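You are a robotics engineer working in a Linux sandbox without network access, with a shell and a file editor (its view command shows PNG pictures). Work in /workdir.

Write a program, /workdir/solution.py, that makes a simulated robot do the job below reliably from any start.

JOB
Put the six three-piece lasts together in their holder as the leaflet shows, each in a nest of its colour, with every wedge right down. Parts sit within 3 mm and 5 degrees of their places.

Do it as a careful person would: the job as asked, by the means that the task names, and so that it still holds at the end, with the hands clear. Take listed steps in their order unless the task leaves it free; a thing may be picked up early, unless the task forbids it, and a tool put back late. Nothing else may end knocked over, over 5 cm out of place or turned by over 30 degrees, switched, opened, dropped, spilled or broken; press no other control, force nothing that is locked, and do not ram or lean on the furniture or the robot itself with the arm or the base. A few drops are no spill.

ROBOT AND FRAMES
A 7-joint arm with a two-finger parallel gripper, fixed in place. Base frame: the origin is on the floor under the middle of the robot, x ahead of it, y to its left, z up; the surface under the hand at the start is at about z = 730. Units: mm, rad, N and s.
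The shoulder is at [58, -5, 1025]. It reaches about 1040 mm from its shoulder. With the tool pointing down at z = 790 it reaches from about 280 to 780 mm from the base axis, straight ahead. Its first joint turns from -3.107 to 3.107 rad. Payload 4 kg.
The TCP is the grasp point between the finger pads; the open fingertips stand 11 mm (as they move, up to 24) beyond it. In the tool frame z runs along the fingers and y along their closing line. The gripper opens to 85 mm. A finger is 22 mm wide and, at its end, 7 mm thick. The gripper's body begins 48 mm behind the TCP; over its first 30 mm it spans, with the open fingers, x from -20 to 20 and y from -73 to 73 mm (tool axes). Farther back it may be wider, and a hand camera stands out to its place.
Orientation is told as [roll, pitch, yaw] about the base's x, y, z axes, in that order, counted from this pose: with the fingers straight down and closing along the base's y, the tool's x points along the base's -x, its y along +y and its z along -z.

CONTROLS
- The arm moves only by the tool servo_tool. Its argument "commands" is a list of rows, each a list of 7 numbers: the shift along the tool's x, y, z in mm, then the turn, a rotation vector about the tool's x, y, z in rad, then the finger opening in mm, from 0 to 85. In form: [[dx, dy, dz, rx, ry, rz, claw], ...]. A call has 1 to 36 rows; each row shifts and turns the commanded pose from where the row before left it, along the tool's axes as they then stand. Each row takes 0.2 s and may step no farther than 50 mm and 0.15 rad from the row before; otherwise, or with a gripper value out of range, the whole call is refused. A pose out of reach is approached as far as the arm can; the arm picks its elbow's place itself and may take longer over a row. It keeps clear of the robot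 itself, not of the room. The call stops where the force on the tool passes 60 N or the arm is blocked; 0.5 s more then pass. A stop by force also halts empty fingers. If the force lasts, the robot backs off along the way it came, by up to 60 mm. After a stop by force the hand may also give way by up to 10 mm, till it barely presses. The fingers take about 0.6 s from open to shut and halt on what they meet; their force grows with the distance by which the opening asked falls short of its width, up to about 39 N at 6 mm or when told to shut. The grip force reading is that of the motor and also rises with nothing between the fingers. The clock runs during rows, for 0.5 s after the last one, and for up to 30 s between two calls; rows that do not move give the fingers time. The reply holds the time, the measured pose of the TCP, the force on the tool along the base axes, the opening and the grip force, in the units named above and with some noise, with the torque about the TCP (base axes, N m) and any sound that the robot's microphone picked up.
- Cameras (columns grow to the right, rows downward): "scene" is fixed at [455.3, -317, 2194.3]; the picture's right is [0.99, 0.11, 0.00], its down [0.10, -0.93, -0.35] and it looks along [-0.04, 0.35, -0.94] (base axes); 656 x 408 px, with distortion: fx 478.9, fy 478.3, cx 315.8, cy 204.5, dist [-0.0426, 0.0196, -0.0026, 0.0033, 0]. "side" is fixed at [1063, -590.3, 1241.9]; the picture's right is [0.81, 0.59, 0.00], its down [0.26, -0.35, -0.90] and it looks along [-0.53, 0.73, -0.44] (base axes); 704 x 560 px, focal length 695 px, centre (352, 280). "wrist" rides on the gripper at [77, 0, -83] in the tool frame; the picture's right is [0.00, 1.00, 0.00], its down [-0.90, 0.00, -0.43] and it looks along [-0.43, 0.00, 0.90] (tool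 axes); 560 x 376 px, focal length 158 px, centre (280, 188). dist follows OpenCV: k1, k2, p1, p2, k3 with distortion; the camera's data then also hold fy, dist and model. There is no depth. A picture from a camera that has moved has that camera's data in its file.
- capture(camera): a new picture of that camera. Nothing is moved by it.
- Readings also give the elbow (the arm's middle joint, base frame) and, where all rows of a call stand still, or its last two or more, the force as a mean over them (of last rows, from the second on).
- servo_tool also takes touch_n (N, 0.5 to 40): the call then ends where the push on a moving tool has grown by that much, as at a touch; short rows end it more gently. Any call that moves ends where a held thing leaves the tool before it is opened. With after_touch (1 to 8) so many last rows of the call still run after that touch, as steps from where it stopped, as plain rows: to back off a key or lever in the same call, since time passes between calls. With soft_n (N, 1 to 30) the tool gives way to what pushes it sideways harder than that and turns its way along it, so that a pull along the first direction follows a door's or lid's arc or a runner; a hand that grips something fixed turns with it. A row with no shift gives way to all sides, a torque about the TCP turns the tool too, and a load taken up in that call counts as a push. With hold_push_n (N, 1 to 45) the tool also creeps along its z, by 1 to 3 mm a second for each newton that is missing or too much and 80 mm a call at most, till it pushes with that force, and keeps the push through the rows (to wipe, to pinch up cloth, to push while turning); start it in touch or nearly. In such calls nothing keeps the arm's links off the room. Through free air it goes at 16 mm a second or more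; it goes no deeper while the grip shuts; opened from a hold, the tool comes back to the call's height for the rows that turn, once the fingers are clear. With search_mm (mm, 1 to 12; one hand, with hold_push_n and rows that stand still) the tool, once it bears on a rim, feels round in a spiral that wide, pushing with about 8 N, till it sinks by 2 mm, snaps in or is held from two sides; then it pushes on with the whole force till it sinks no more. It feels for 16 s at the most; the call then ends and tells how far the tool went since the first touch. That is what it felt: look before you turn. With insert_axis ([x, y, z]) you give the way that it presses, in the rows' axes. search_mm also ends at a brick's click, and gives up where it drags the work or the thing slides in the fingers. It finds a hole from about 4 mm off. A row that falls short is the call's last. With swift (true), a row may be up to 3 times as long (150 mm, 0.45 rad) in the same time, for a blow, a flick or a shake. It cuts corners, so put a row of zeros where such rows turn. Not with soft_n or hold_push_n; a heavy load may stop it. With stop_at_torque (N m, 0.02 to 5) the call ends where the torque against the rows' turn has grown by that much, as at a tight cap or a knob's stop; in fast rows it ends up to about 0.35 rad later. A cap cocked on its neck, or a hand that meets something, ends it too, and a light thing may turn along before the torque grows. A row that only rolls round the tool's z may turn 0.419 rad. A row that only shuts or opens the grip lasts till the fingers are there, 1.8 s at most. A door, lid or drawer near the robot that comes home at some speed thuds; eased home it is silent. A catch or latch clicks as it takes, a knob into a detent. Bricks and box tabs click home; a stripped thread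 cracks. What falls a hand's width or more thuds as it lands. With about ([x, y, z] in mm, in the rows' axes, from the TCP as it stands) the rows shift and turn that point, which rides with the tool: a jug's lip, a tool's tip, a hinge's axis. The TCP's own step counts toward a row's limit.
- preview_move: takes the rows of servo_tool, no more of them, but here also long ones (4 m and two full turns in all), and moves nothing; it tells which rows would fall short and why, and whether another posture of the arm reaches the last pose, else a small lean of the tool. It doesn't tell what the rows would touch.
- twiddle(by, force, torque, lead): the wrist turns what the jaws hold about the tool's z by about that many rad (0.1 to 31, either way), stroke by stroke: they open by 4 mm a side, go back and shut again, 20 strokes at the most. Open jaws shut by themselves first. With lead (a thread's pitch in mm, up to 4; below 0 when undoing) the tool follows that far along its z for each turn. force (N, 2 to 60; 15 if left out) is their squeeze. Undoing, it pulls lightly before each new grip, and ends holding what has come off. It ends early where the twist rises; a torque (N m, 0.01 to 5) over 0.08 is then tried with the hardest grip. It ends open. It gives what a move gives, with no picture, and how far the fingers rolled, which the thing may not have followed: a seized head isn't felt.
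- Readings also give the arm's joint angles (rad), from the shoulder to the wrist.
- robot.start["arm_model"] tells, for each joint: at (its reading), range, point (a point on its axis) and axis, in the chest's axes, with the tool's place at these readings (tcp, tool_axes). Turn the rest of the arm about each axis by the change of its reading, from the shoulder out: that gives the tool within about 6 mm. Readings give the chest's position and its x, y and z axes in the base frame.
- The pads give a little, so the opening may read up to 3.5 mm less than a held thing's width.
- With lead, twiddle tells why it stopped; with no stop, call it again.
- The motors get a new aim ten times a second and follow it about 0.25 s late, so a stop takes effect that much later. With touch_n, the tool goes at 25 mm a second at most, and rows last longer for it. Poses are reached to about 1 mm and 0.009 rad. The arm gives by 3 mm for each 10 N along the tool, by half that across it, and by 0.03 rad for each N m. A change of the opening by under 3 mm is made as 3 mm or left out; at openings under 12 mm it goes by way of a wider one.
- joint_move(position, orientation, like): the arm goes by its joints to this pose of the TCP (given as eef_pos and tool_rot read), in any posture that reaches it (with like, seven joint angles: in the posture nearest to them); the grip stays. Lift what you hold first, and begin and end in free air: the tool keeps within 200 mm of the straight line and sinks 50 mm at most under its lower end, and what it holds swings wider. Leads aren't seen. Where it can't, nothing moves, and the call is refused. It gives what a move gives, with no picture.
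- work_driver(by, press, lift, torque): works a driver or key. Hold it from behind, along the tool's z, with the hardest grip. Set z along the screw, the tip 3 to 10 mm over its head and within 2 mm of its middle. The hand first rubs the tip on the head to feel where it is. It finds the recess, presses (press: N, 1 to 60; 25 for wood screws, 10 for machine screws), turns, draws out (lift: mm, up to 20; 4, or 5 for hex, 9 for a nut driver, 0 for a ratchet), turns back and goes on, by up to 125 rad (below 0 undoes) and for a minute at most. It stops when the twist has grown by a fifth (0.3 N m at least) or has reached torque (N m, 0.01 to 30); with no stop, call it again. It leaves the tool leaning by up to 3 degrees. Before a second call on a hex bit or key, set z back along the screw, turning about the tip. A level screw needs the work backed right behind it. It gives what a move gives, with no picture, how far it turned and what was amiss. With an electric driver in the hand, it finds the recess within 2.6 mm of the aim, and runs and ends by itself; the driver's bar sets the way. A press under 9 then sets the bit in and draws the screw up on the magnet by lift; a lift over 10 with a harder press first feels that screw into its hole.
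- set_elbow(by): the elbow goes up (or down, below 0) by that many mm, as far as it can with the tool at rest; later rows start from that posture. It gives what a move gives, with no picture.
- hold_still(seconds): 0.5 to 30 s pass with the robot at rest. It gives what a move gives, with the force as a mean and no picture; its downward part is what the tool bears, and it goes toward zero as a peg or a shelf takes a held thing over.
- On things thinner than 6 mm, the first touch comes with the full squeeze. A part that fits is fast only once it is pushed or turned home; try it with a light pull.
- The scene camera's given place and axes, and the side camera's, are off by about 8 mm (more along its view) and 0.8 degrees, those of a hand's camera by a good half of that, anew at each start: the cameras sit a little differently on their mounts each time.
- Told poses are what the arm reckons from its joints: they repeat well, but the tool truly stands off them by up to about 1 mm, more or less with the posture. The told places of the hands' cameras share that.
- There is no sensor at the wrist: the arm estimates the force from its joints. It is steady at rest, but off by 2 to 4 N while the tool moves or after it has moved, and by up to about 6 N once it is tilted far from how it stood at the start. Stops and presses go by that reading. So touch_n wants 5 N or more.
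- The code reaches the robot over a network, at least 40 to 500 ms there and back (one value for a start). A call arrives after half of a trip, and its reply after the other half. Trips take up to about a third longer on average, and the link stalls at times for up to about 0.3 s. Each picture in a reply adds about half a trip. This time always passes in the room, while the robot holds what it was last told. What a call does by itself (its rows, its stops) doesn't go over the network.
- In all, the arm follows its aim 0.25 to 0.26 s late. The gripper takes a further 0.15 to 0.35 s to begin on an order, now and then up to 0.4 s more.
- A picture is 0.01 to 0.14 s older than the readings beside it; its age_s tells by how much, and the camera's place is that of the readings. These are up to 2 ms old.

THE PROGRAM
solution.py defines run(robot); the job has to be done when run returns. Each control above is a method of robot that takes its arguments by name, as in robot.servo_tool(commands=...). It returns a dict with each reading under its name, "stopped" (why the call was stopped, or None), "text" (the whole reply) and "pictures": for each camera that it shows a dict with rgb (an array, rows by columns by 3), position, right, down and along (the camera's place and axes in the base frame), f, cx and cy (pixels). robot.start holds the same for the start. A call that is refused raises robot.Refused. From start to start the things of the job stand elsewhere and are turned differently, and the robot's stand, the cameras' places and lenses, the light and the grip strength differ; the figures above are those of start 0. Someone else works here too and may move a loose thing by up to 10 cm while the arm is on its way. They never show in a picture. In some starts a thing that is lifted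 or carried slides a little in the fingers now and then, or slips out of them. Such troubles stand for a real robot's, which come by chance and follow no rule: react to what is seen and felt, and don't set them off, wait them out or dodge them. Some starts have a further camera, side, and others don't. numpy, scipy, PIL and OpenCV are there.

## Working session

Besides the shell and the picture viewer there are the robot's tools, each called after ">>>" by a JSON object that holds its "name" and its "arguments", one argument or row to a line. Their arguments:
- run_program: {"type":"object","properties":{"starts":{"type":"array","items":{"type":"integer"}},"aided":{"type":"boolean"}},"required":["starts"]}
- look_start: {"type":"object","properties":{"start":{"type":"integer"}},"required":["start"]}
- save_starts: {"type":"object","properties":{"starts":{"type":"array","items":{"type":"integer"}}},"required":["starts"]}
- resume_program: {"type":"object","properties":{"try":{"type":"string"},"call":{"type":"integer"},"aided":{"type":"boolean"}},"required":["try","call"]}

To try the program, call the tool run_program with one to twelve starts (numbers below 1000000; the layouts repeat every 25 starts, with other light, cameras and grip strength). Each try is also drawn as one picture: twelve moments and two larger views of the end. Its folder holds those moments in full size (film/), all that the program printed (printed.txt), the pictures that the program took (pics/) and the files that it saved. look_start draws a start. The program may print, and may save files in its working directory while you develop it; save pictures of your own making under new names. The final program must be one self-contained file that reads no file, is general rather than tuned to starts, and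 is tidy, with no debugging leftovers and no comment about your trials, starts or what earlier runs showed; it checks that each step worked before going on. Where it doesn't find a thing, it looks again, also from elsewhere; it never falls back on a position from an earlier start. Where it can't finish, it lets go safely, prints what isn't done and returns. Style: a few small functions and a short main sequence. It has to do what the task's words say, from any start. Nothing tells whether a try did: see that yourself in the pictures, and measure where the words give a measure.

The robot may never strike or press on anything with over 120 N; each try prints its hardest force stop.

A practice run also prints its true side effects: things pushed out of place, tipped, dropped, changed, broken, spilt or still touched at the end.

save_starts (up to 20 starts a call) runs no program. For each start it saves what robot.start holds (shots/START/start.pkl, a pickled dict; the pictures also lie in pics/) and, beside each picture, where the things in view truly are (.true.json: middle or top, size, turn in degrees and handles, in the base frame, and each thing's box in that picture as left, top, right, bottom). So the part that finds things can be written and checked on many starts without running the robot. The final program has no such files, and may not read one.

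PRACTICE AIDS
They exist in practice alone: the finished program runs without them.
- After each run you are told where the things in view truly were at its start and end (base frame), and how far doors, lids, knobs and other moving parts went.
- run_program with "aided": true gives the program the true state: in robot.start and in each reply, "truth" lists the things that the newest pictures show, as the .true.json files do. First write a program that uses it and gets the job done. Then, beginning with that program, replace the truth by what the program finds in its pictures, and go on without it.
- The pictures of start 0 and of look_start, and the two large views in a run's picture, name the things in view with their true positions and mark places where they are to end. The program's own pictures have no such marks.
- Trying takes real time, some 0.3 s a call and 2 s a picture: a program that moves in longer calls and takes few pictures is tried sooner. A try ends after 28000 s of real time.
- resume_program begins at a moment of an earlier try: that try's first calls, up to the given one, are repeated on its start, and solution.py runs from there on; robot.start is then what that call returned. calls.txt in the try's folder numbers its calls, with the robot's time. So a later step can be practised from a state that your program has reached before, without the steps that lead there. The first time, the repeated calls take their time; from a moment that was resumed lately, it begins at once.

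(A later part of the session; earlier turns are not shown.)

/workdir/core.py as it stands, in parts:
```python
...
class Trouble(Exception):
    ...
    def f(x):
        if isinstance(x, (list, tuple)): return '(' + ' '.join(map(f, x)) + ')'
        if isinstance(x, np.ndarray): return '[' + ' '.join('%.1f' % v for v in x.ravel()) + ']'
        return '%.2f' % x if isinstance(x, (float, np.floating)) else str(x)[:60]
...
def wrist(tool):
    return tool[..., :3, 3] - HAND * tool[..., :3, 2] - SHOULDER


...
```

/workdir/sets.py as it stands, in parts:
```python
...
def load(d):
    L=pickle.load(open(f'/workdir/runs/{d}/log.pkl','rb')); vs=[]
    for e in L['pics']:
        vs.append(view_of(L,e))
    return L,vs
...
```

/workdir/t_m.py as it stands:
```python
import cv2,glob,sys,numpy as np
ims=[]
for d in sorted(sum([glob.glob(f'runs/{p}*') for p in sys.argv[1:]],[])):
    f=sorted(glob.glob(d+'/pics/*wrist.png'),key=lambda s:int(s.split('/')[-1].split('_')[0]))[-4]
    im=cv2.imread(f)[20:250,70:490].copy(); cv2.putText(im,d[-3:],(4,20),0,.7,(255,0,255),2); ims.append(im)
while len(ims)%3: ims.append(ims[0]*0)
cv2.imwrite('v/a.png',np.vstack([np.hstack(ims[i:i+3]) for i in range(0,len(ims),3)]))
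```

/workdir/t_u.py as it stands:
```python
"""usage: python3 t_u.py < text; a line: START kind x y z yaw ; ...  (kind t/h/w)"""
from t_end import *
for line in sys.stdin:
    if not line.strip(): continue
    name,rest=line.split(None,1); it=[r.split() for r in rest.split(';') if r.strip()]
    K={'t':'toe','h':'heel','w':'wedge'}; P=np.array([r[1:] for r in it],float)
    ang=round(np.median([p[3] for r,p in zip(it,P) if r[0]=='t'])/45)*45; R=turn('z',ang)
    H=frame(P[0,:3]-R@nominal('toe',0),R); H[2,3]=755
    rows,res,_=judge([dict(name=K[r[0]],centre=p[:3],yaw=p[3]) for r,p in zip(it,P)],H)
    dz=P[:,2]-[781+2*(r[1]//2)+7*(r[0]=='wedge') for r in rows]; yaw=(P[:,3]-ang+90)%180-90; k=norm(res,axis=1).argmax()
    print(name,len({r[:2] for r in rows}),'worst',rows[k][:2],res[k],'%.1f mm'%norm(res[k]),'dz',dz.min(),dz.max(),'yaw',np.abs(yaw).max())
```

```bash
cd /workdir && cat > u325.txt <<'E'
325 t 492 438 781 -46;h 444 392 781 -46;w 522 351 788 135;t 549 380 781 -45;h 503 332 781 -45;w 463 410 788 -46;t 611 322 783 -44;h 559 272 783 -44;w 580 292 790 -44;t 668 263 783 -45;h 618 212 783 -45;w 637 232 790 135;t 730 205 785 -46;h 674 151 785 -46;w 755 114 792 137;t 787 148 785 -44
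326 t 707 311 781 -90;h 639 312 781 -90;w 666 312 788 -90;t 707 230 781 -89;h 639 229 781 -90;w 666 229 788 -90;t 709 146 783 -89;h 637 145 783 -89;w 666 63 790 -90;t 709 64 783 -90;h 637 63 783 -91;w 666 146 790 91;t 712 -21 785 -90;h 633 -103 785 -90;w 664 -103 792 -90;t 711 -102 785 -90
327 t 608 12 781 -90;h 539 12 781 -90;w 566 12 788 -90;t 608 -70 781 -90;h 541 -71 781 -90;w 567 -71 788 -90;t 608 -154 783 -90;h 537 -153 783 -90;w 565 -154 790 90;t 610 -236 783 -89;h 538 -237 783 -89;w 566 -236 790 -89;t 611 -320 785 -90;h 535 -321 785 -90;w 564 -403 792 -92;t 611 -403 785 -90
328 t 456 473 781 -45;h 407 426 781 -46;w 486 386 788 -43;t 514 415 781 -44;h 466 367 781 -47;w 426 445 788 134;t 576 357 783 -45;h 523 305 783 -44;w 544 326 790 136;t 632 300 783 -44;h 582 248 783 -44;w 602 268 790 -44;t 694 240 785 -46;h 698 129 785 -45;w 661 209 792 135;t 752 184 785 -45
329 t 650 -350 781 -136;h 603 -302 781 -135;w 622 -321 788 -135;t 592 -408 781 -135;h 544 -361 781 -135;w 563 -380 788 -135;t 534 -469 783 -135;h 425 -476 783 -135;w 504 -438 790 45;t 476 -527 783 -135;h 484 -418 783 -135;w 445 -496 790 46;t 418 -588 785 -135;h 364 -533 785 -135;w 386 -555 792 -135;t 360 -646 785 -135
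330 t 492 438 781 -45;h 504 332 781 -45;w 464 410 788 -45;t 550 380 781 -44;h 445 391 781 -45;w 523 351 788 -44;t 611 322 783 -45;h 559 272 783 -47;w 580 292 790 -45;t 668 264 783 -44;h 617 211 783 -44;w 638 233 790 136;t 728 205 785 -45;h 674 151 785 -44;w 754 114 792 135;t 787 147 785 -45
E
python3 t_u.py < u325.txt
python3 - <<'E'
import json,glob
for s in (325,326):
    fs=sorted(glob.glob(f'/workdir/runs/045_start{s}/pics/*wrist.json'),key=lambda f:int(f.split('/')[-1].split('_')[0]))
    print(s,' '.join(f"{f.split('/')[-1].split('_')[0]}:{[round(x) for x in json.load(open(f))['position']]}".replace(' ','') for f in fs[35:135]))
E
cat runs/045_start325/printed.txt
```

```text
325 16 worst ('toe', 2) [0.22 1.29] 1.3 mm dz 0.0 0.0 yaw 2.0
326 16 worst ('toe', 4) [0.53 1.55] 1.6 mm dz 0.0 0.0 yaw 1.0
327 16 worst ('toe', 3) [-0.46  1.56] 1.6 mm dz 0.0 0.0 yaw 2.0
328 16 worst ('heel', 2) [ 0.42 -2.18] 2.2 mm dz 0.0 0.0 yaw 2.0
329 16 worst ('toe', 5) [-0.5  0.9] 1.0 mm dz 0.0 0.0 yaw 1.0
330 16 worst ('heel', 3) [ 0.21 -2.18] 2.2 mm dz 0.0 0.0 yaw 2.0
325 090:[74,499,946] 093:[268,505,932] 099:[270,507,909] 101:[715,310,966] 104:[716,309,900] 109:[716,311,930] 112:[330,538,912] 117:[343,533,889] 120:[560,506,940] 122:[561,506,875] 128:[564,507,905] 130:[466,570,933] 136:[467,570,908] 142:[405,630,945] 145:[341,567,945] 147:[482,453,945] 149:[531,528,944] 151:[406,630,945] 154:[341,566,945] 156:[483,452,944] 158:[532,528,945] 160:[454,559,940] 166:[455,559,906] 168:[818,182,975] 170:[820,180,911] 176:[823,179,941] 180:[775,-105,876] 185:[774,-105,848] 189:[266,560,913] 191:[268,560,830] 196:[267,560,858] 199:[291,512,912] 204:[292,512,887] 206:[599,433,957] 208:[604,432,888] 214:[603,434,920] 216:[916,65,938] 222:[916,64,905] 224:[342,550,974] 228:[343,550,892] 233:[344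,551,925] 235:[417,606,910] 241:[417,607,881] 243:[667,381,950] 245:[667,384,884] 250:[668,385,916] 253:[666,-152,917] 258:[709,-126,876] 261:[302,578,948] 264:[304,582,866] 269:[304,584,899] 271:[403,587,918] 276:[402,586,889] 279:[770,251,958] 281:[770,250,893] 286:[769,252,926] 288:[486,512,945] 290:[580,419,946] 292:[673,327,945] 294:[765,234,945] 297:[826,135,951] 299:[773,55,945] 301:[681,148,945] 303:[590,242,945] 305:[497,335,945] 307:[403,428,945] 309:[680,-251,922] 315:[709,-146,890] 317:[796,157,959] 319:[796,157,893] 324:[795,157,925] 327:[24,502,904] 332:[114,502,878] 334:[561,398,956] 336:[562,398,889] 341:[562,396,919] 343:[558,84,919] 349:[607,133,892] 351:[674,270,959] 353:[674,270,894] 358:[673,270,928] 360:[235,283,921] 366:[270,318,893] 368:[617,333,958] 370:[615,330,894] 375:[614,330,928] 377:[318,393,923] 383:[362,435,890] 385:[734,215,958] 387:[734,216,892] 393:[236,435,945] 395:[173,370,945] 397:[318,259,945] 399:[365,335,945] 402:[722,250,944] 404:[633,239,944] 406:[673,61,945] 408:[758,92,945] 410:[331,406,923] 415:[360,435,891]
326 085:[454,651,946] 088:[454,-458,906] 094:[512,-422,880] 096:[780,230,957] 099:[780,231,894] 104:[784,227,920] 107:[534,-124,911] 112:[534,-123,881] 115:[798,147,944] 117:[794,145,881] 123:[793,145,917] 125:[616,440,906] 131:[617,441,872] 133:[788,-103,939] 135:[785,-104,877] 141:[787,-102,905] 143:[702,-383,923] 149:[702,-321,897] 151:[756,-20,974] 153:[757,-21,909] 159:[757,-20,940] 162:[770,474,932] 169:[681,524,962] 172:[626,504,950] 174:[748,373,945] 176:[763,398,961] 178:[733,428,929] 184:[733,426,901] 186:[617,-181,968] 189:[617,-181,886] 194:[617,-184,921] 196:[643,-230,933] 202:[643,-231,906] 204:[745,314,975] 206:[744,313,910] 212:[745,312,941] 214:[596,601,932] 220:[594,601,904] 223:[556,-320,973] 227:[555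,-321,890] 232:[556,-320,924] 234:[662,-233,916] 240:[662,-234,895] 242:[773,64,964] 244:[774,63,896] 249:[775,61,927] 252:[728,354,950] 254:[757,237,945] 256:[757,106,946] 258:[757,-25,946] 260:[757,-156,945] 262:[636,-156,946] 264:[637,-24,946] 266:[636,106,945] 268:[637,238,946] 270:[636,369,946] 273:[468,358,920] 278:[467,359,891] 280:[723,149,958] 282:[720,147,895] 288:[720,149,927] 290:[454,374,922] 295:[563,373,890] 297:[721,-103,957] 299:[722,-102,892] 305:[722,-102,922] 307:[472,-207,919] 312:[581,-207,890] 314:[723,64,958] 316:[723,64,892] 322:[722,63,922] 324:[413,42,922] 329:[474,-62,890] 331:[724,-17,957] 333:[724,-18,893] 339:[723,-18,924] 341:[368,620,894] 346:[430,585,866] 349:[742,231,943] 351:[742,230,878] 356:[740,232,911] 358:[638,-332,903] 364:[638,-332,872] 366:[695,-248,940] 368:[695,-247,859] 373:[696,-248,888] 375:[681,-243,916] 380:[681,-244,889] 383:[726,313,958] 385:[727,313,894] 390:[727,313,924] 392:[726,352,951] 394:[756,237,946] 396:[756,107,946] 398:[757,-24,946] 400:[756,-156,946] 402:[637,-156,947] 404:[638,-25,946] 406:[636,107,945] 408:[636,238,946]
The blue right toe was not moved as planned: it sits askew in the fingers.
The blue heel was not moved as planned: it sits askew in the fingers.
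All six lasts are in their nests.
```

View /workdir/runs/045_start325/film.png

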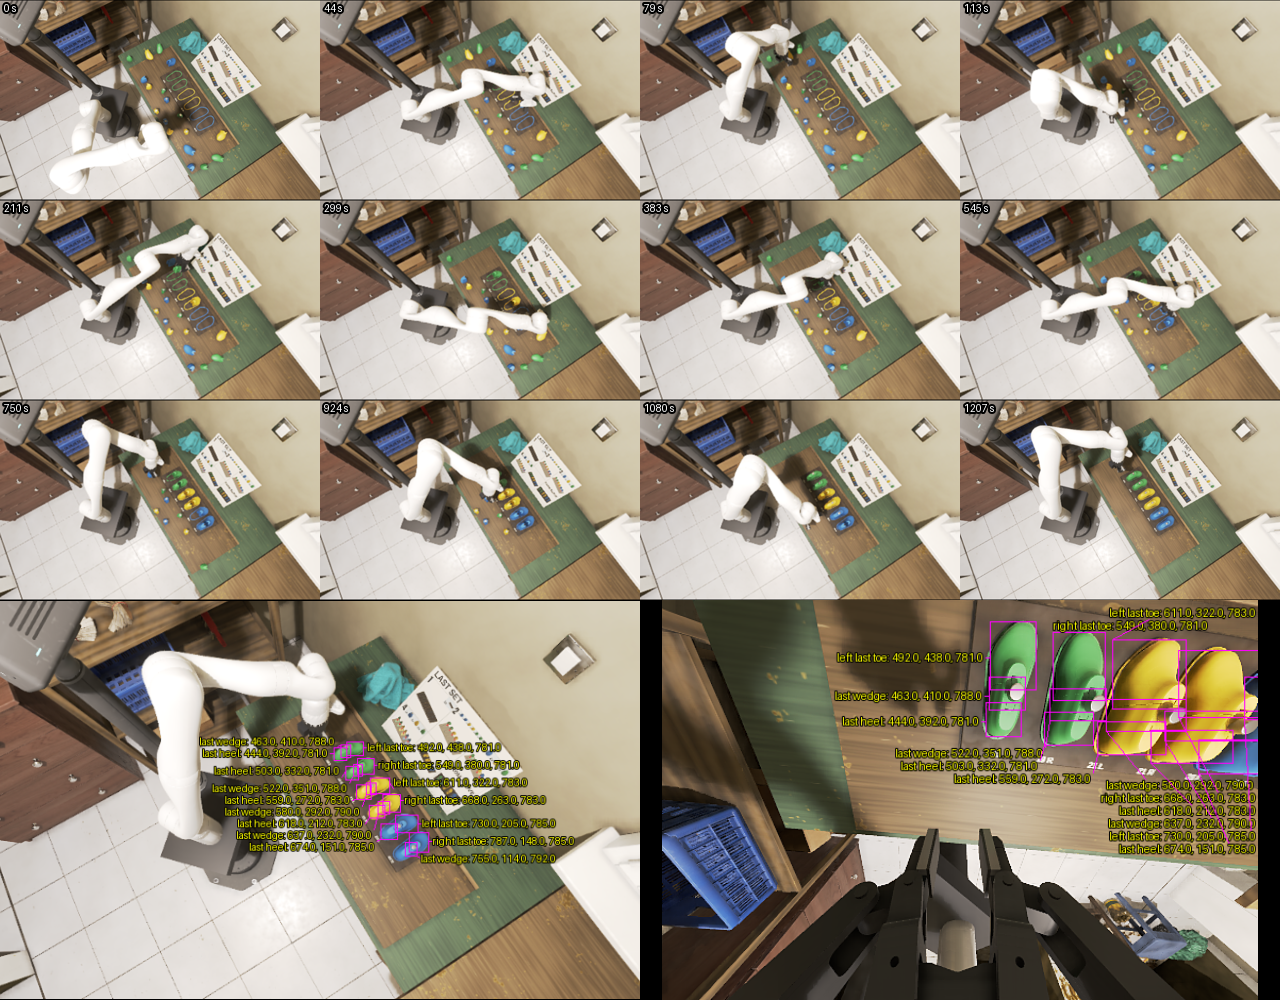

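```bash
cd /workdir && python3 - <<'E'
import cv2,numpy as np
L=[(325,n) for n in (130,136,160,166,377,383,385,387,415)]+[(326,n) for n in (162,169,178)]
ims=[]
for s,n in L:
    im=cv2.imread(f'runs/045_start{s}/pics/{n:03d}_wrist.png')[60:340,110:450]; im=cv2.resize(im,None,fx=1.3,fy=1.3,interpolation=cv2.INTER_CUBIC)
    cv2.putText(im,f'{s}:{n}',(4,24),0,.8,(255,0,255),2); ims.append(im)
cv2.imwrite('v/a.png',np.vstack([np.hstack(ims[i:i+4]) for i in range(0,len(ims),4)]))
E
```

```text
(no output)
```

View /workdir/v/a.png

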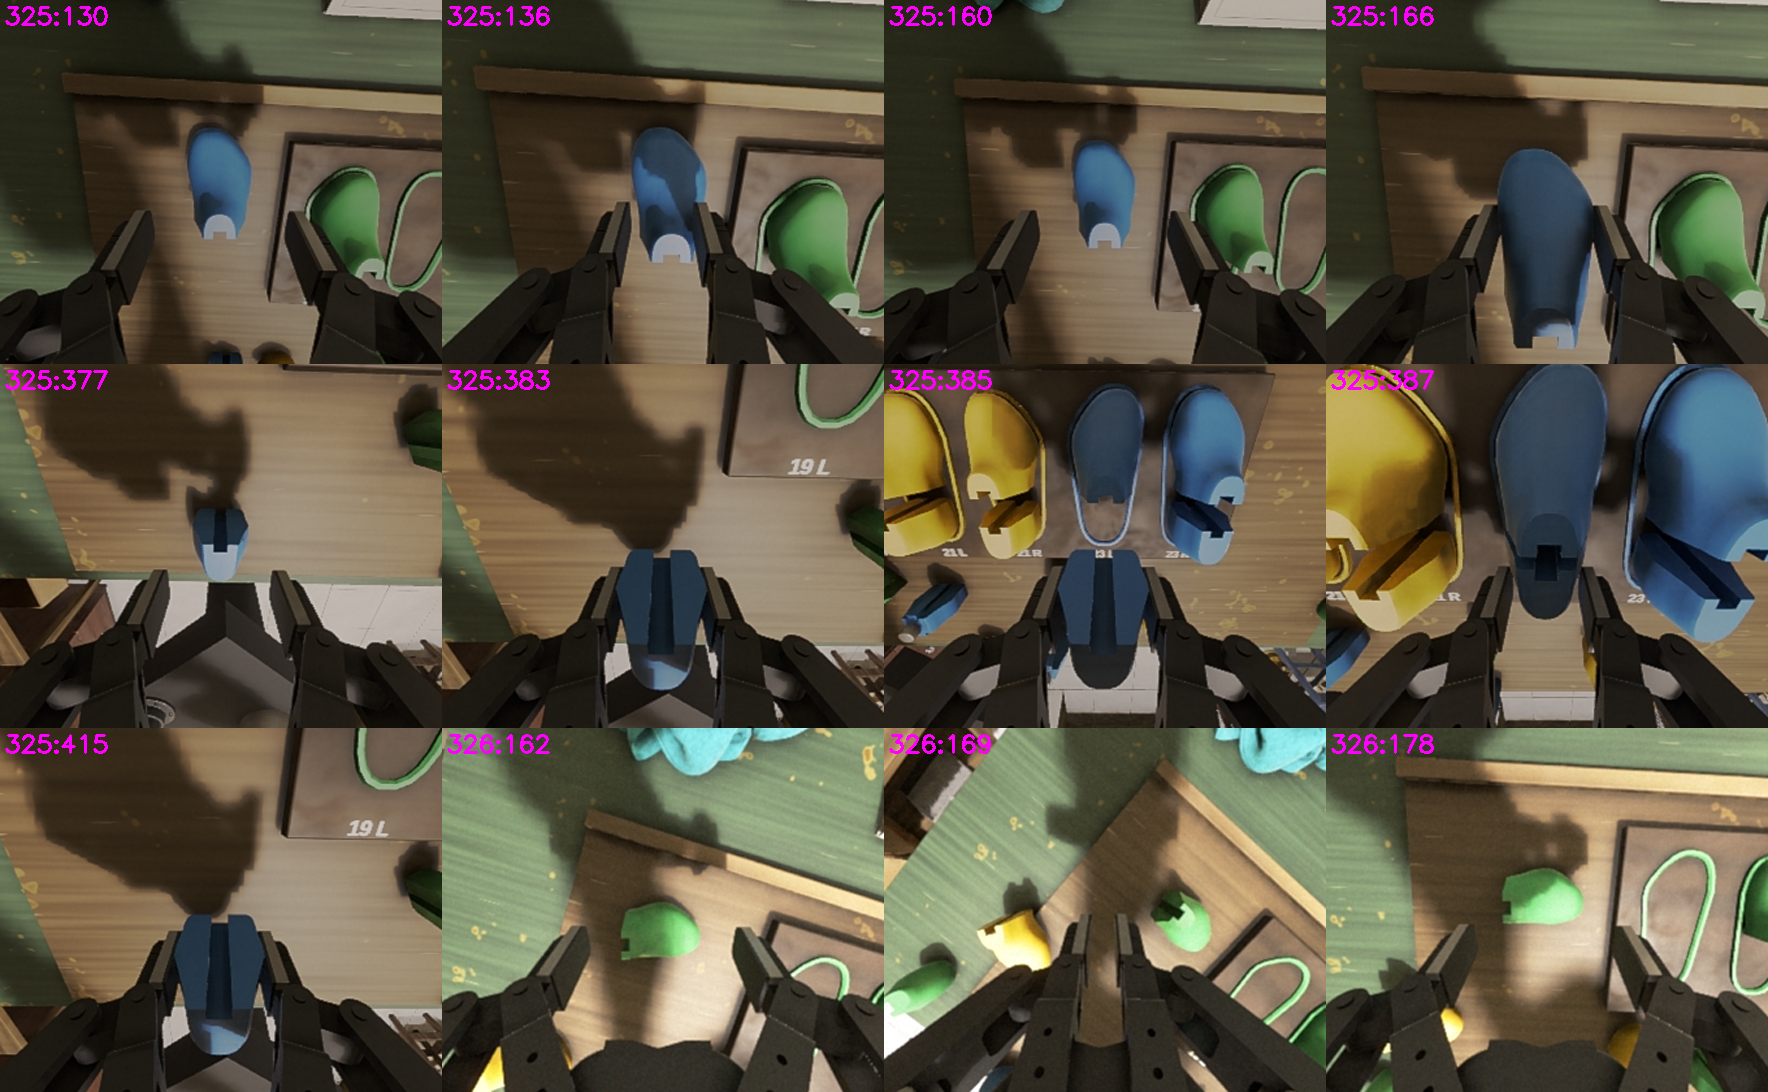

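>>> {"name": "run_program", "arguments": {
  "starts": [331,332,333,334,335,336]
}}

```text
start 331: the program ran to its end; ended at 854 s after 558 calls; force stops 0; side effects: none; picture: runs/046_start331/film.png
truly, at the start (base frame, mm): left last toe middle [90.0, 552.0, 760.0], turned 25.0 degrees; last heel middle [987.0, 48.0, 756.0], turned -69.0 degrees; last wedge middle [530.0, 219.0, 772.0], turned -45.0 degrees; right last toe middle [831.0, 181.0, 765.0], turned -47.0 degrees; last heel middle [262.0, 602.0, 765.0], turned 89.0 degrees; last wedge middle [375.0, 396.0, 772.0], turned 86.0 degrees; left last toe middle [780.0, -47.0, 767.0], turned -114.0 degrees; last heel middle [268.0, 352.0, 767.0], turned 98.0 degrees; last wedge middle [389.0, 257.0, 774.0], turned -6.0 degrees; right last toe middle [229.0, 450.0, 767.0], turned -52.0 degrees; last heel middle [563.0, 39.0, 767.0], turned -175.0 degrees; last wedge middle [552.0, 149.0, 774.0], turned 69.0 degrees; left last toe middle [706.0, 24.0, 769.0], turned -79.0 degrees; last heel middle [194.0, 738.0, 760.0], turned -139.0 degrees; last wedge middle [460.0, 198.0, 776.0], turned -41.0 degrees; right last toe middle [396.0, 638.0, 769.0], turned -42.0 degrees
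truly, at the end (base frame, mm): left last toe middle [457.0, 543.0, 781.0], turned -46.0 degrees; last heel middle [408.0, 497.0, 781.0], turned -46.0 degrees; last wedge middle [487.0, 457.0, 788.0], turned -45.0 degrees; right last toe middle [515.0, 486.0, 781.0], turned -45.0 degrees; last heel middle [468.0, 439.0, 781.0], turned -45.0 degrees; last wedge middle [428.0, 516.0, 788.0], turned 135.0 degrees; left last toe middle [576.0, 427.0, 783.0], turned -44.0 degrees; last heel middle [524.0, 376.0, 783.0], turned -44.0 degrees; last wedge middle [545.0, 397.0, 790.0], turned -46.0 degrees; right last toe middle [633.0, 371.0, 783.0], turned -44.0 degrees; last heel middle [583.0, 319.0, 783.0], turned -45.0 degrees; last wedge middle [603.0, 339.0, 790.0], turned 135.0 degrees; left last toe middle [694.0, 312.0, 785.0], turned -45.0 degrees; last heel middle [639.0, 258.0, 785.0], turned -46.0 degrees; last wedge middle [719.0, 222.0, 792.0], turned -45.0 degrees; right last toe middle [751.0, 255.0, 785.0], turned -45.0 degrees
The green left toe was not moved as planned: things are not where they were.
All six lasts are in their nests.

start 332: the program ran to its end; ended at 959 s after 553 calls; force stops 0; side effects: none; picture: runs/046_start332/film.png
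truly, at the start (base frame, mm): left last toe middle [558.0, 565.0, 761.0], turned -46.0 degrees; last heel middle [471.0, -194.0, 765.0], turned 104.0 degrees; last wedge middle [430.0, 30.0, 772.0], turned -90.0 degrees; right last toe middle [421.0, -318.0, 765.0], turned -141.0 degrees; last heel middle [350.0, 517.0, 765.0], turned 105.0 degrees; last wedge middle [394.0, 298.0, 772.0], turned -34.0 degrees; left last toe middle [532.0, -378.0, 758.0], turned 26.0 degrees; last heel middle [344.0, 385.0, 767.0], turned -110.0 degrees; last wedge middle [365.0, 145.0, 774.0], turned -95.0 degrees; right last toe middle [427.0, 411.0, 767.0], turned -38.0 degrees; last heel middle [362.0, -33.0, 767.0], turned -125.0 degrees; last wedge middle [421.0, -99.0, 774.0], turned -78.0 degrees; left last toe middle [657.0, -415.0, 760.0], turned -112.0 degrees; last heel middle [442.0, 621.0, 760.0], turned 111.0 degrees; last wedge middle [334.0, 49.0, 776.0], turned -123.0 degrees; right last toe middle [631.0, 421.0, 769.0], turned -87.0 degrees
truly, at the end (base frame, mm): left last toe middle [607.0, 312.0, 781.0], turned -91.0 degrees; last heel middle [541.0, 230.0, 781.0], turned -90.0 degrees; last wedge middle [567.0, 230.0, 788.0], turned -90.0 degrees; right last toe middle [608.0, 231.0, 781.0], turned -90.0 degrees; last heel middle [541.0, 314.0, 781.0], turned -91.0 degrees; last wedge middle [567.0, 314.0, 788.0], turned -92.0 degrees; left last toe middle [609.0, 146.0, 783.0], turned -89.0 degrees; last heel middle [537.0, 147.0, 783.0], turned -89.0 degrees; last wedge middle [567.0, 64.0, 790.0], turned -90.0 degrees; right last toe middle [610.0, 64.0, 783.0], turned -90.0 degrees; last heel middle [538.0, 63.0, 783.0], turned -90.0 degrees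; last wedge middle [566.0, 147.0, 790.0], turned -89.0 degrees; left last toe middle [612.0, -21.0, 785.0], turned -90.0 degrees; last heel middle [534.0, -20.0, 785.0], turned -91.0 degrees; last wedge middle [564.0, -103.0, 792.0], turned -90.0 degrees; right last toe middle [611.0, -102.0, 785.0], turned -91.0 degrees
The blue heel was not moved as planned: it sits askew in the fingers.
All six lasts are in their nests.

start 333: the program ran to its end; ended at 977 s after 632 calls; force stops 0; side effects: none; picture: runs/046_start333/film.png
truly, at the start (base frame, mm): left last toe middle [330.0, 648.0, 761.0], turned -161.0 degrees; last heel middle [782.0, -42.0, 765.0], turned -151.0 degrees; last wedge middle [598.0, 177.0, 772.0], turned -89.0 degrees; right last toe middle [850.0, 8.0, 765.0], turned -149.0 degrees; last heel middle [197.0, 434.0, 765.0], turned -75.0 degrees; last wedge middle [414.0, 307.0, 772.0], turned -107.0 degrees; left last toe middle [1036.0, -23.0, 758.0], turned -51.0 degrees; last heel middle [294.0, 309.0, 767.0], turned -29.0 degrees; last wedge middle [474.0, 184.0, 774.0], turned -50.0 degrees; right last toe middle [299.0, 522.0, 767.0], turned 9.0 degrees; last heel middle [619.0, -17.0, 767.0], turned 16.0 degrees; last wedge middle [608.0, 76.0, 774.0], turned -144.0 degrees; left last toe middle [904.0, -161.0, 760.0], turned 152.0 degrees; last heel middle [242.0, 617.0, 760.0], turned -50.0 degrees; last wedge middle [491.0, 116.0, 776.0], turned 150.0 degrees; right last toe middle [451.0, 543.0, 769.0], turned -49.0 degrees
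truly, at the end (base frame, mm): left last toe middle [528.0, 472.0, 781.0], turned -45.0 degrees; last heel middle [480.0, 425.0, 781.0], turned -45.0 degrees; last wedge middle [558.0, 386.0, 788.0], turned -44.0 degrees; right last toe middle [585.0, 416.0, 781.0], turned -44.0 degrees; last heel middle [539.0, 367.0, 781.0], turned -44.0 degrees; last wedge middle [499.0, 444.0, 788.0], turned -45.0 degrees; left last toe middle [647.0, 357.0, 783.0], turned -44.0 degrees; last heel middle [595.0, 307.0, 783.0], turned -45.0 degrees; last wedge middle [616.0, 327.0, 790.0], turned -45.0 degrees; right last toe middle [704.0, 300.0, 783.0], turned -44.0 degrees; last heel middle [653.0, 248.0, 783.0], turned -44.0 degrees; last wedge middle [673.0, 268.0, 790.0], turned -43.0 degrees; left last toe middle [765.0, 241.0, 785.0], turned -44.0 degrees; last heel middle [711.0, 187.0, 785.0], turned -45.0 degrees; last wedge middle [733.0, 209.0, 792.0], turned 136.0 degrees; right last toe middle [822.0, 183.0, 785.0], turned -44.0 degrees
The yellow left toe was not moved as planned: it slipped.
The yellow left toe was not moved as planned: it slipped.
All six lasts are in their nests.

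start 334: the program ran to its end; ended at 1065 s after 678 calls; force stops 0; side effects: none; picture: runs/046_start334/film.png
truly, at the start (base frame, mm): left last toe middle [142.0, 661.0, 756.0], turned -127.0 degrees; last heel middle [736.0, -91.0, 765.0], turned -131.0 degrees; last wedge middle [507.0, 167.0, 772.0], turned 48.0 degrees; right last toe middle [811.0, -13.0, 765.0], turned -143.0 degrees; last heel middle [268.0, 627.0, 765.0], turned -138.0 degrees; last wedge middle [308.0, 371.0, 772.0], turned 149.0 degrees; left last toe middle [779.0, 101.0, 767.0], turned 25.0 degrees; last heel middle [219.0, 328.0, 767.0], turned 5.0 degrees; last wedge middle [368.0, 188.0, 774.0], turned -105.0 degrees; right last toe middle [227.0, 484.0, 767.0], turned -161.0 degrees; last heel middle [558.0, 16.0, 767.0], turned 117.0 degrees; last wedge middle [548.0, 131.0, 774.0], turned -48.0 degrees; left last toe middle [921.0, 1.0, 760.0], turned -34.0 degrees; last heel middle [221.0, 739.0, 760.0], turned 148.0 degrees; last wedge middle [424.0, 163.0, 776.0], turned -41.0 degrees; right last toe middle [361.0, 603.0, 769.0], turned -42.0 degrees
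truly, at the end (base frame, mm): left last toe middle [422.0, 509.0, 781.0], turned -45.0 degrees; last heel middle [432.0, 404.0, 781.0], turned -45.0 degrees; last wedge middle [451.0, 422.0, 788.0], turned 135.0 degrees; right last toe middle [479.0, 451.0, 781.0], turned -45.0 degrees; last heel middle [374.0, 462.0, 781.0], turned -45.0 degrees; last wedge middle [393.0, 480.0, 788.0], turned 135.0 degrees; left last toe middle [540.0, 393.0, 783.0], turned -45.0 degrees; last heel middle [549.0, 283.0, 783.0], turned -44.0 degrees; last wedge middle [509.0, 363.0, 790.0], turned -45.0 degrees; right last toe middle [598.0, 335.0, 783.0], turned -45.0 degrees; last heel middle [489.0, 343.0, 783.0], turned -45.0 degrees; last wedge middle [568.0, 304.0, 790.0], turned -45.0 degrees; left last toe middle [659.0, 277.0, 785.0], turned -45.0 degrees; last heel middle [604.0, 222.0, 785.0], turned -46.0 degrees; last wedge middle [685.0, 185.0, 792.0], turned -44.0 degrees; right last toe middle [716.0, 218.0, 785.0], turned -44.0 degrees
The blue right toe was not moved as planned: it slipped.
The green heel was not moved as planned: it slipped.
The yellow heel was not moved as planned: it slipped.
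The green heel was not moved as planned: it slipped.
All six lasts are in their nests.

start 335: the program ran to its end; ended at 1198 s after 729 calls; force stops 0; side effects: none; picture: runs/046_start335/film.png
truly, at the start (base frame, mm): left last toe middle [44.0, 529.0, 756.0], turned 134.0 degrees; last heel middle [835.0, -54.0, 756.0], turned 130.0 degrees; last wedge middle [495.0, 184.0, 772.0], turned -45.0 degrees; right last toe middle [793.0, -146.0, 756.0], turned -73.0 degrees; last heel middle [165.0, 491.0, 765.0], turned 1.0 degrees; last wedge middle [304.0, 345.0, 772.0], turned 19.0 degrees; left last toe middle [916.0, 12.0, 758.0], turned 139.0 degrees; last heel middle [221.0, 387.0, 767.0], turned 177.0 degrees; last wedge middle [368.0, 219.0, 774.0], turned -50.0 degrees; right last toe middle [247.0, 658.0, 767.0], turned 75.0 degrees; last heel middle [738.0, -195.0, 748.0], turned 54.0 degrees; last wedge middle [517.0, 111.0, 774.0], turned -45.0 degrees; left last toe middle [620.0, -35.0, 769.0], turned 113.0 degrees; last heel middle [201.0, 581.0, 769.0], turned 47.0 degrees; last wedge middle [424.0, 163.0, 776.0], turned -41.0 degrees; right last toe middle [265.0, 525.0, 769.0], turned -158.0 degrees
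truly, at the end (base frame, mm): left last toe middle [421.0, 509.0, 781.0], turned -45.0 degrees; last heel middle [374.0, 462.0, 781.0], turned -45.0 degrees; last wedge middle [451.0, 421.0, 788.0], turned -44.0 degrees; right last toe middle [478.0, 451.0, 781.0], turned -44.0 degrees; last heel middle [432.0, 403.0, 781.0], turned -44.0 degrees; last wedge middle [392.0, 481.0, 788.0], turned -45.0 degrees; left last toe middle [539.0, 392.0, 783.0], turned -44.0 degrees; last heel middle [547.0, 283.0, 783.0], turned -44.0 degrees; last wedge middle [508.0, 361.0, 790.0], turned -44.0 degrees; right last toe middle [598.0, 335.0, 783.0], turned -45.0 degrees; last heel middle [488.0, 341.0, 783.0], turned -44.0 degrees; last wedge middle [567.0, 304.0, 790.0], turned -44.0 degrees; left last toe middle [658.0, 277.0, 785.0], turned -45.0 degrees; last heel middle [604.0, 223.0, 785.0], turned -45.0 degrees; last wedge middle [625.0, 245.0, 792.0], turned -45.0 degrees; right last toe middle [716.0, 219.0, 785.0], turned -45.0 degrees
The blue right toe was not moved as planned: it slipped.
The blue right toe was not moved as planned: it slipped.
The yellow heel was not moved as planned: it slipped.
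The yellow heel was not moved as planned: it slipped.
The yellow heel was not moved as planned: it slipped.
The green wedge was not moved as planned: it slipped.
The green wedge was not moved as planned: it slipped.
All six lasts are in their nests.

start 336: the program ran to its end; ended at 1207 s after 612 calls; force stops 0; side effects: none; picture: runs/046_start336/film.png
truly, at the start (base frame, mm): left last toe middle [284.0, 677.0, 765.0], turned 53.0 degrees; last heel middle [769.0, -168.0, 756.0], turned 19.0 degrees; last wedge middle [484.0, 189.0, 772.0], turned 78.0 degrees; right last toe middle [794.0, 100.0, 765.0], turned 176.0 degrees; last heel middle [62.0, 476.0, 765.0], turned 30.0 degrees; last wedge middle [314.0, 378.0, 772.0], turned -100.0 degrees; left last toe middle [892.0, 39.0, 765.0], turned 17.0 degrees; last heel middle [266.0, 293.0, 767.0], turned -160.0 degrees; last wedge middle [368.0, 219.0, 774.0], turned -50.0 degrees; right last toe middle [274.0, 516.0, 767.0], turned -40.0 degrees; last heel middle [554.0, 7.0, 767.0], turned 49.0 degrees; last wedge middle [548.0, 131.0, 774.0], turned -48.0 degrees; left last toe middle [821.0, -40.0, 765.0], turned -32.0 degrees; last heel middle [162.0, 462.0, 769.0], turned -145.0 degrees; last wedge middle [424.0, 163.0, 776.0], turned -41.0 degrees; right last toe middle [201.0, 592.0, 769.0], turned 45.0 degrees
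truly, at the end (base frame, mm): left last toe middle [421.0, 509.0, 781.0], turned -46.0 degrees; last heel middle [373.0, 462.0, 781.0], turned -45.0 degrees; last wedge middle [392.0, 481.0, 788.0], turned 136.0 degrees; right last toe middle [479.0, 451.0, 781.0], turned -45.0 degrees; last heel middle [432.0, 402.0, 781.0], turned -42.0 degrees; last wedge middle [451.0, 422.0, 788.0], turned -45.0 degrees; left last toe middle [540.0, 393.0, 783.0], turned -44.0 degrees; last heel middle [549.0, 284.0, 783.0], turned -45.0 degrees; last wedge middle [510.0, 362.0, 790.0], turned -44.0 degrees; right last toe middle [598.0, 335.0, 783.0], turned -45.0 degrees; last heel middle [489.0, 343.0, 783.0], turned -45.0 degrees; last wedge middle [568.0, 304.0, 790.0], turned -45.0 degrees; left last toe middle [659.0, 276.0, 785.0], turned -45.0 degrees; last heel middle [663.0, 162.0, 785.0], turned -46.0 degrees; last wedge middle [626.0, 243.0, 792.0], turned -44.0 degrees; right last toe middle [717.0, 217.0, 785.0], turned -46.0 degrees
The blue right toe was not moved as planned: it slipped.
The blue heel was not moved as planned: the way was blocked.
All six lasts are in their nests.
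```

```bash
cd /workdir && md5sum solution.py final.py && cat > u331.txt <<'E'
331 t 457 543 781 -46;h 408 497 781 -46;w 487 457 788 -45;t 515 486 781 -45;h 468 439 781 -45;w 428 516 788 135;t 576 427 783 -44;h 524 376 783 -44;w 545 397 790 -46;t 633 371 783 -44;h 583 319 783 -45;w 603 339 790 135;t 694 312 785 -45;h 639 258 785 -46;w 719 222 792 -45;t 751 255 785 -45
332 t 607 312 781 -91;h 541 230 781 -90;w 567 230 788 -90;t 608 231 781 -90;h 541 314 781 -91;w 567 314 788 -92;t 609 146 783 -89;h 537 147 783 -89;w 567 64 790 -90;t 610 64 783 -90;h 538 63 783 -90;w 566 147 790 -89;t 612 -21 785 -90;h 534 -20 785 -91;w 564 -103 792 -90;t 611 -102 785 -91
333 t 528 472 781 -45;h 480 425 781 -45;w 558 386 788 -44;t 585 416 781 -44;h 539 367 781 -44;w 499 444 788 -45;t 647 357 783 -44;h 595 307 783 -45;w 616 327 790 -45;t 704 300 783 -44;h 653 248 783 -44;w 673 268 790 -43;t 765 241 785 -44;h 711 187 785 -45;w 733 209 792 136;t 822 183 785 -44
334 t 422 509 781 -45;h 432 404 781 -45;w 451 422 788 135;t 479 451 781 -45;h 374 462 781 -45;w 393 480 788 135;t 540 393 783 -45;h 549 283 783 -44;w 509 363 790 -45;t 598 335 783 -45;h 489 343 783 -45;w 568 304 790 -45;t 659 277 785 -45;h 604 222 785 -46;w 685 185 792 -44;t 716 218 785 -44
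335 t 421 509 781 -45;h 374 462 781 -45;w 451 421 788 -44;t 478 451 781 -44;h 432 403 781 -44;w 392 481 788 -45;t 539 392 783 -44;h 547 283 783 -44;w 508 361 790 -44;t 598 335 783 -45;h 488 341 783 -44;w 567 304 790 -44;t 658 277 785 -45;h 604 223 785 -45;w 625 245 792 -45;t 716 219 785 -45
336 t 421 509 781 -46;h 373 462 781 -45;w 392 481 788 136;t 479 451 781 -45;h 432 402 781 -42;w 451 422 788 -45;t 540 393 783 -44;h 549 284 783 -45;w 510 362 790 -44;t 598 335 783 -45;h 489 343 783 -45;w 568 304 790 -45;t 659 276 785 -45;h 663 162 785 -46;w 626 243 792 -44;t 717 217 785 -46
E
python3 t_u.py < u331.txt; python3 t_m.py 045 046; cat runs/04[56]*/printed.txt | sed 's/.*planned: //' | sort | uniq -c; grep -c "it slipped" runs/04[56]*/printed.txt
```

```text
1cd2c3cb975d308cf505334437a42410  solution.py
1cd2c3cb975d308cf505334437a42410  final.py
331 16 worst ('toe', 5) [-2.01  0.9 ] 2.2 mm dz 0.0 0.0 yaw 1.0
332 16 worst ('toe', 1) [-1.19  1.27] 1.7 mm dz 0.0 0.0 yaw 2.0
333 16 worst ('toe', 0) [1.79 0.37] 1.8 mm dz 0.0 0.0 yaw 2.0
334 16 worst ('toe', 0) [0.67 1.58] 1.7 mm dz 0.0 0.0 yaw 1.0
335 16 worst ('heel', 2) [ 0.22 -1.48] 1.5 mm dz 0.0 0.0 yaw 1.0
336 16 worst ('heel', 5) [ 1.09 -1.14] 1.6 mm dz 0.0 0.0 yaw 3.0
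     12 All six lasts are in their nests.
      1 it is not seen where it was set down.
      3 it sits askew in the fingers.
     15 it slipped.
      1 the grip missed.
      1 the way was blocked.
      1 things are not where they were.
runs/045_start325/printed.txt:0
runs/045_start326/printed.txt:0
runs/045_start327/printed.txt:0
runs/045_start328/printed.txt:0
runs/045_start329/printed.txt:1
runs/045_start330/printed.txt:0
runs/046_start331/printed.txt:0
runs/046_start332/printed.txt:0
runs/046_start333/printed.txt:2
runs/046_start334/printed.txt:4
runs/046_start335/printed.txt:7
runs/046_start336/printed.txt:1
```

View /workdir/v/a.png

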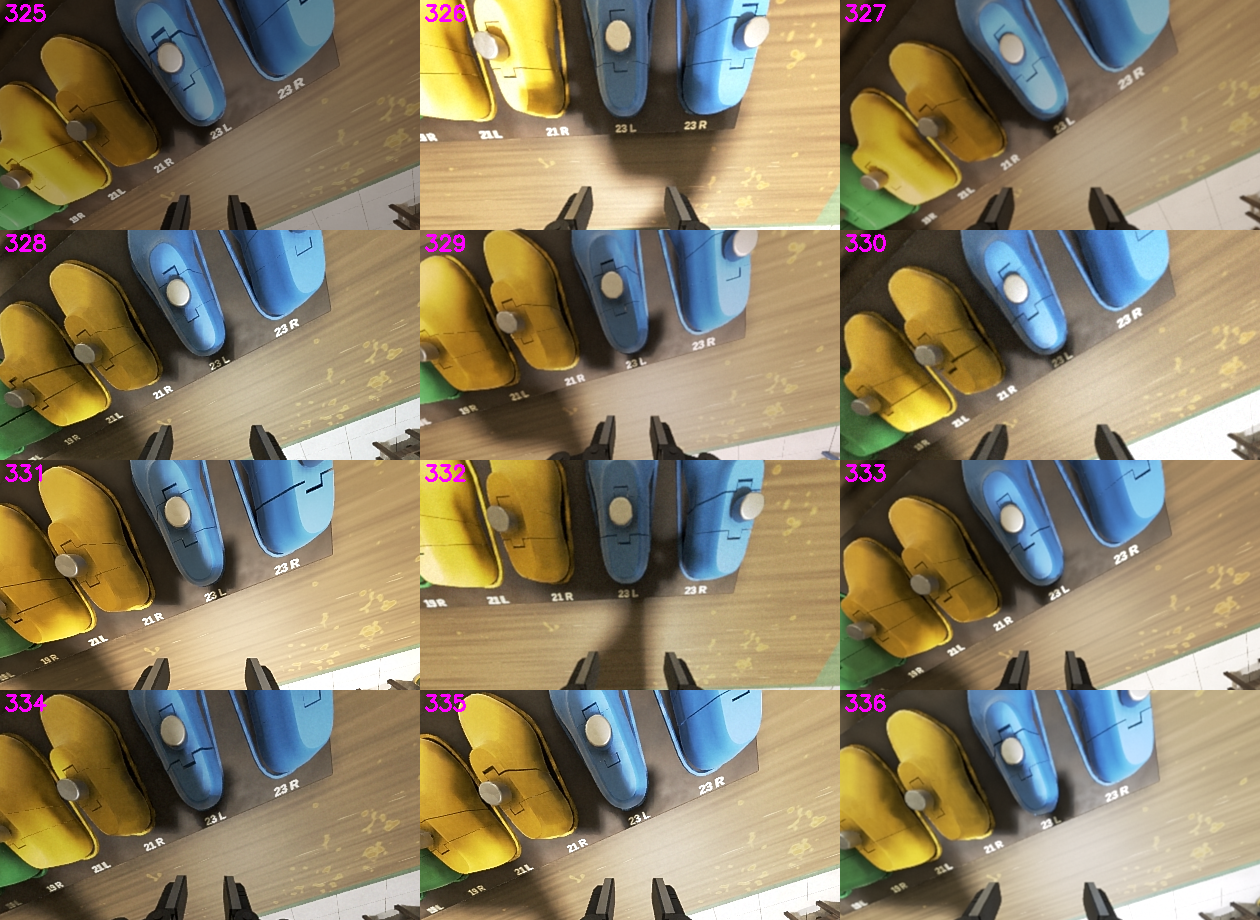

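```bash
cd /workdir && cat runs/039_start311/printed.txt; python3 - <<'E'
import json,glob
for d in ('046_start336','039_start311'):
    fs=sorted(glob.glob(f'/workdir/runs/{d}/pics/*wrist.json'),key=lambda f:int(f.split('/')[-1].split('_')[0]))
    print(d,' '.join(f"{f.split('/')[-1].split('_')[0]}:{[round(x) for x in json.load(open(f))['position']]}".replace(' ','') for f in fs[85:175]))
    print([l.strip() for l in open(f'/workdir/runs/{d}/calls.txt') if 'servo_tool' not in l and 'capture' not in l])
E
```

```text
The blue right toe was not moved as planned: it slipped.
The blue heel was not moved as planned: it slipped.
The yellow heel was not moved as planned: it slipped.
The yellow heel was not moved as planned: the way was blocked.
All six lasts are in their nests.
046_start336 266:[703,321,893] 271:[706,321,923] 273:[419,583,946] 275:[512,490,946] 277:[604,398,946] 279:[698,304,946] 281:[790,212,945] 283:[705,126,946] 286:[613,219,946] 288:[520,312,946] 290:[427,405,946] 292:[334,498,946] 294:[294,212,921] 300:[347,242,892] 302:[611,345,958] 304:[614,350,888] 309:[613,350,922] 311:[213,393,922] 317:[247,412,891] 319:[726,228,958] 321:[726,228,893] 326:[725,229,924] 328:[18,550,917] 334:[105,601,888] 336:[492,467,958] 338:[493,467,892] 343:[492,468,922] 345:[488,63,919] 351:[545,121,889] 353:[552,406,956] 355:[555,409,886] 360:[552,410,921] 362:[562,-7,922] 368:[630,33,890] 382:[703,18,944] 384:[614,37,944] 386:[597,-145,944] 388:[688,-143,944] 390:[588,294,944] 392:[500,274,944] 394:[560,101,945] 397:[642,142,945] 399:[738,-70,892] 404:[737,9,864] 406:[448,538,940] 408:[446,537,876] 413:[445,535,911] 415:[437,526,932] 421:[437,526,905] 423:[436,525,958] 425:[436,526,892] 430:[435,526,923] 432:[556,-9,922] 437:[624,32,889] 440:[669,286,958] 442:[669,287,893] 447:[668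,285,923] 449:[419,583,946] 451:[512,490,946] 453:[605,398,946] 455:[697,305,946] 457:[790,212,946] 459:[705,126,946] 461:[612,219,946] 463:[520,312,946] 465:[427,406,946] 467:[334,498,946] 470:[445,348,940] 475:[445,347,942] 477:[739,240,1011] 479:[740,242,996] 494:[393,367,931] 500:[393,366,933] 502:[507,474,1004] 504:[508,475,981] 518:[475,223,941] 523:[496,300,942] 525:[680,297,1012] 527:[680,298,997] 543:[561,176,932] 548:[570,171,934] 550:[443,534,1005] 552:[446,536,982] 568:[592,197,935] 573:[591,197,937] 575:[605,370,1008] 577:[607,372,988] 593:[410,284,938] 599:[472,319,938] 601:[546,429,1008]
['2 9.4 s joint_move', '112 229.5 s hold_still', '326 687.7 s joint_move', '330 698.1 s joint_move']
039_start311 261:[700,318,893] 267:[701,319,926] 269:[417,580,945] 271:[511,488,945] 273:[604,395,946] 275:[697,302,946] 277:[789,210,946] 279:[704,124,947] 281:[612,217,946] 283:[519,310,946] 286:[426,404,945] 288:[333,496,945] 290:[296,209,920] 295:[294,208,891] 298:[611,344,956] 300:[611,344,893] 305:[610,343,923] 307:[19,550,916] 312:[19,550,888] 315:[494,464,957] 317:[493,464,892] 322:[494,465,922] 324:[212,389,922] 329:[212,388,891] 334:[270,485,945] 336:[207,419,945] 338:[352,308,945] 340:[399,385,945] 342:[490,64,919] 348:[488,63,890] 352:[547,197,945] 354:[467,154,945] 356:[571,3,944] 358:[639,64,945] 361:[738,-73,893] 366:[736,-73,864] 368:[447,533,941] 370:[446,532,875] 375:[447,530,909] 377:[561,-7,924] 383:[559,-9,891] 385:[726,225,959] 387:[727,225,893] 392:[726,225,924] 395:[573,-29,935] 400:[588,-22,909] 402:[750,10,932] 416:[617,142,945] 418:[533,107,944] 420:[621,-53,944] 422:[695,1,945] 424:[677,58,946] 426:[590,33,946] 428:[656,-135,945] 430:[736,-93,944] 433:[561,-18,933] 438:[577,-10,908] 440:[741,6,936] 442:[740,8,862] 448:[681,57,945] 450:[594,32,944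] 452:[661,-137,944] 454:[740,-93,944] 457:[692,-120,914] 462:[690,-122,882] 464:[556,407,950] 466:[556,406,885] 471:[555,407,920] 473:[218,492,947] 479:[210,488,923] 482:[238,640,898] 484:[238,641,833] 490:[183,631,944] 492:[110,574,945] 494:[239,446,945] 496:[297,516,944] 498:[206,636,922] 504:[206,636,890] 506:[666,282,960] 508:[667,283,894] 513:[665,283,924] 515:[418,581,946] 517:[512,488,945] 519:[604,396,946] 521:[696,302,946] 523:[789,209,946] 525:[704,124,947] 527:[612,217,946] 529:[519,310,945] 531:[427,403,945]
['2 9.6 s joint_move', '112 202.4 s hold_still', '293 552.1 s hold_still', '310 587.6 s hold_still', '362 708.6 s joint_move', '366 718.9 s joint_move']
```

```bash
cd /workdir && sed -n 312,340p runs/046_start336/calls.txt | paste - - - ; ls runs/046_start336/film; grep -h -E " (unwind|elbow|stop None)" runs/0[3-4]*/notes.txt | grep -v "^0|0" | cut -c1-170 | head -40; python3 - <<'E'
import cv2,numpy as np,json
ims=[]
for n in (362,368,382,432,437,440):
    im=cv2.imread(f'runs/046_start336/pics/{n:03d}_wrist.png'); j=json.load(open(f'runs/046_start336/pics/{n:03d}_wrist.json')); print(n,j['right'],j['along'])
    cv2.putText(im,f'{n}',(4,24),0,.8,(255,0,255),2); ims.append(im)
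cv2.imwrite('v/a.png',np.vstack([np.hstack(ims[i:i+3]) for i in range(0,len(ims),3)]))
E
```

```text
312 652.4 s servo_tool	313 655.3 s servo_tool	314 656.9 s servo_tool
315 658.6 s servo_tool	316 659.1 s capture	317 664.7 s servo_tool
318 665.1 s capture	319 666.5 s servo_tool	320 669.8 s servo_tool
321 671.9 s servo_tool	322 674.4 s servo_tool	323 674.8 s capture
324 682.2 s servo_tool	325 683.6 s servo_tool	326 687.7 s joint_move
327 691.6 s servo_tool	328 692.8 s servo_tool	329 694.1 s servo_tool
330 698.1 s joint_move	331 705.4 s servo_tool	332 712.3 s servo_tool
333 713.9 s servo_tool	334 715.6 s servo_tool	335 723.0 s servo_tool
336 723.4 s capture	337 725.4 s servo_tool	338 725.8 s capture
339 728.2 s servo_tool	340 728.6 s capture	
00_0s.png
01_47s.png
02_79s.png
03_113s.png
04_201s.png
05_291s.png
06_405s.png
07_571s.png
08_784s.png
09_920s.png
10_1076s.png
11_1207s.png
68|327 elbow [0.7 1.0 -0.2 1.1 -0.5 1.5 2.3]
108|541 elbow [0.5 1.0 -0.3 1.1 -0.5 1.3 2.0]
152|703 elbow [1.8 1.2 1.0 1.1 -0.2 1.4 -1.7]
154|713 elbow [1.5 1.1 0.2 1.1 0.5 1.3 -2.2]
201|929 elbow [1.1 1.1 -0.2 0.9 -0.2 1.3 1.1]
127|522 elbow [0.1 0.7 0.4 1.5 -0.3 1.0 -2.3]
133|561 elbow [0.7 0.5 -0.3 2.1 0.2 0.6 2.3]
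68|348 elbow [-0.2 1.0 0.5 0.9 -0.2 1.3 -1.8]
146|746 elbow [0.8 1.1 -0.0 1.0 -0.8 1.5 2.1]
0|625 unwind [0.6 0.4 -0.2 2.1 0.1 0.7 -0.1]
362 [0.5955, 0.8033, -0.0038] [0.3491, -0.263, -0.8994]
368 [0.5957, 0.8032, -0.0037] [0.3488, -0.2629, -0.8996]
382 [0.0254, -0.9997, 0.0025] [-0.4295, -0.0132, -0.903]
432 [0.5377, 0.8431, -0.0056] [0.3696, -0.2417, -0.8972]
437 [0.5378, 0.8431, -0.0057] [0.3697, -0.2419, -0.8972]
440 [0.7051, -0.7091, -0.0022] [-0.3231, -0.3185, -0.8911]
```

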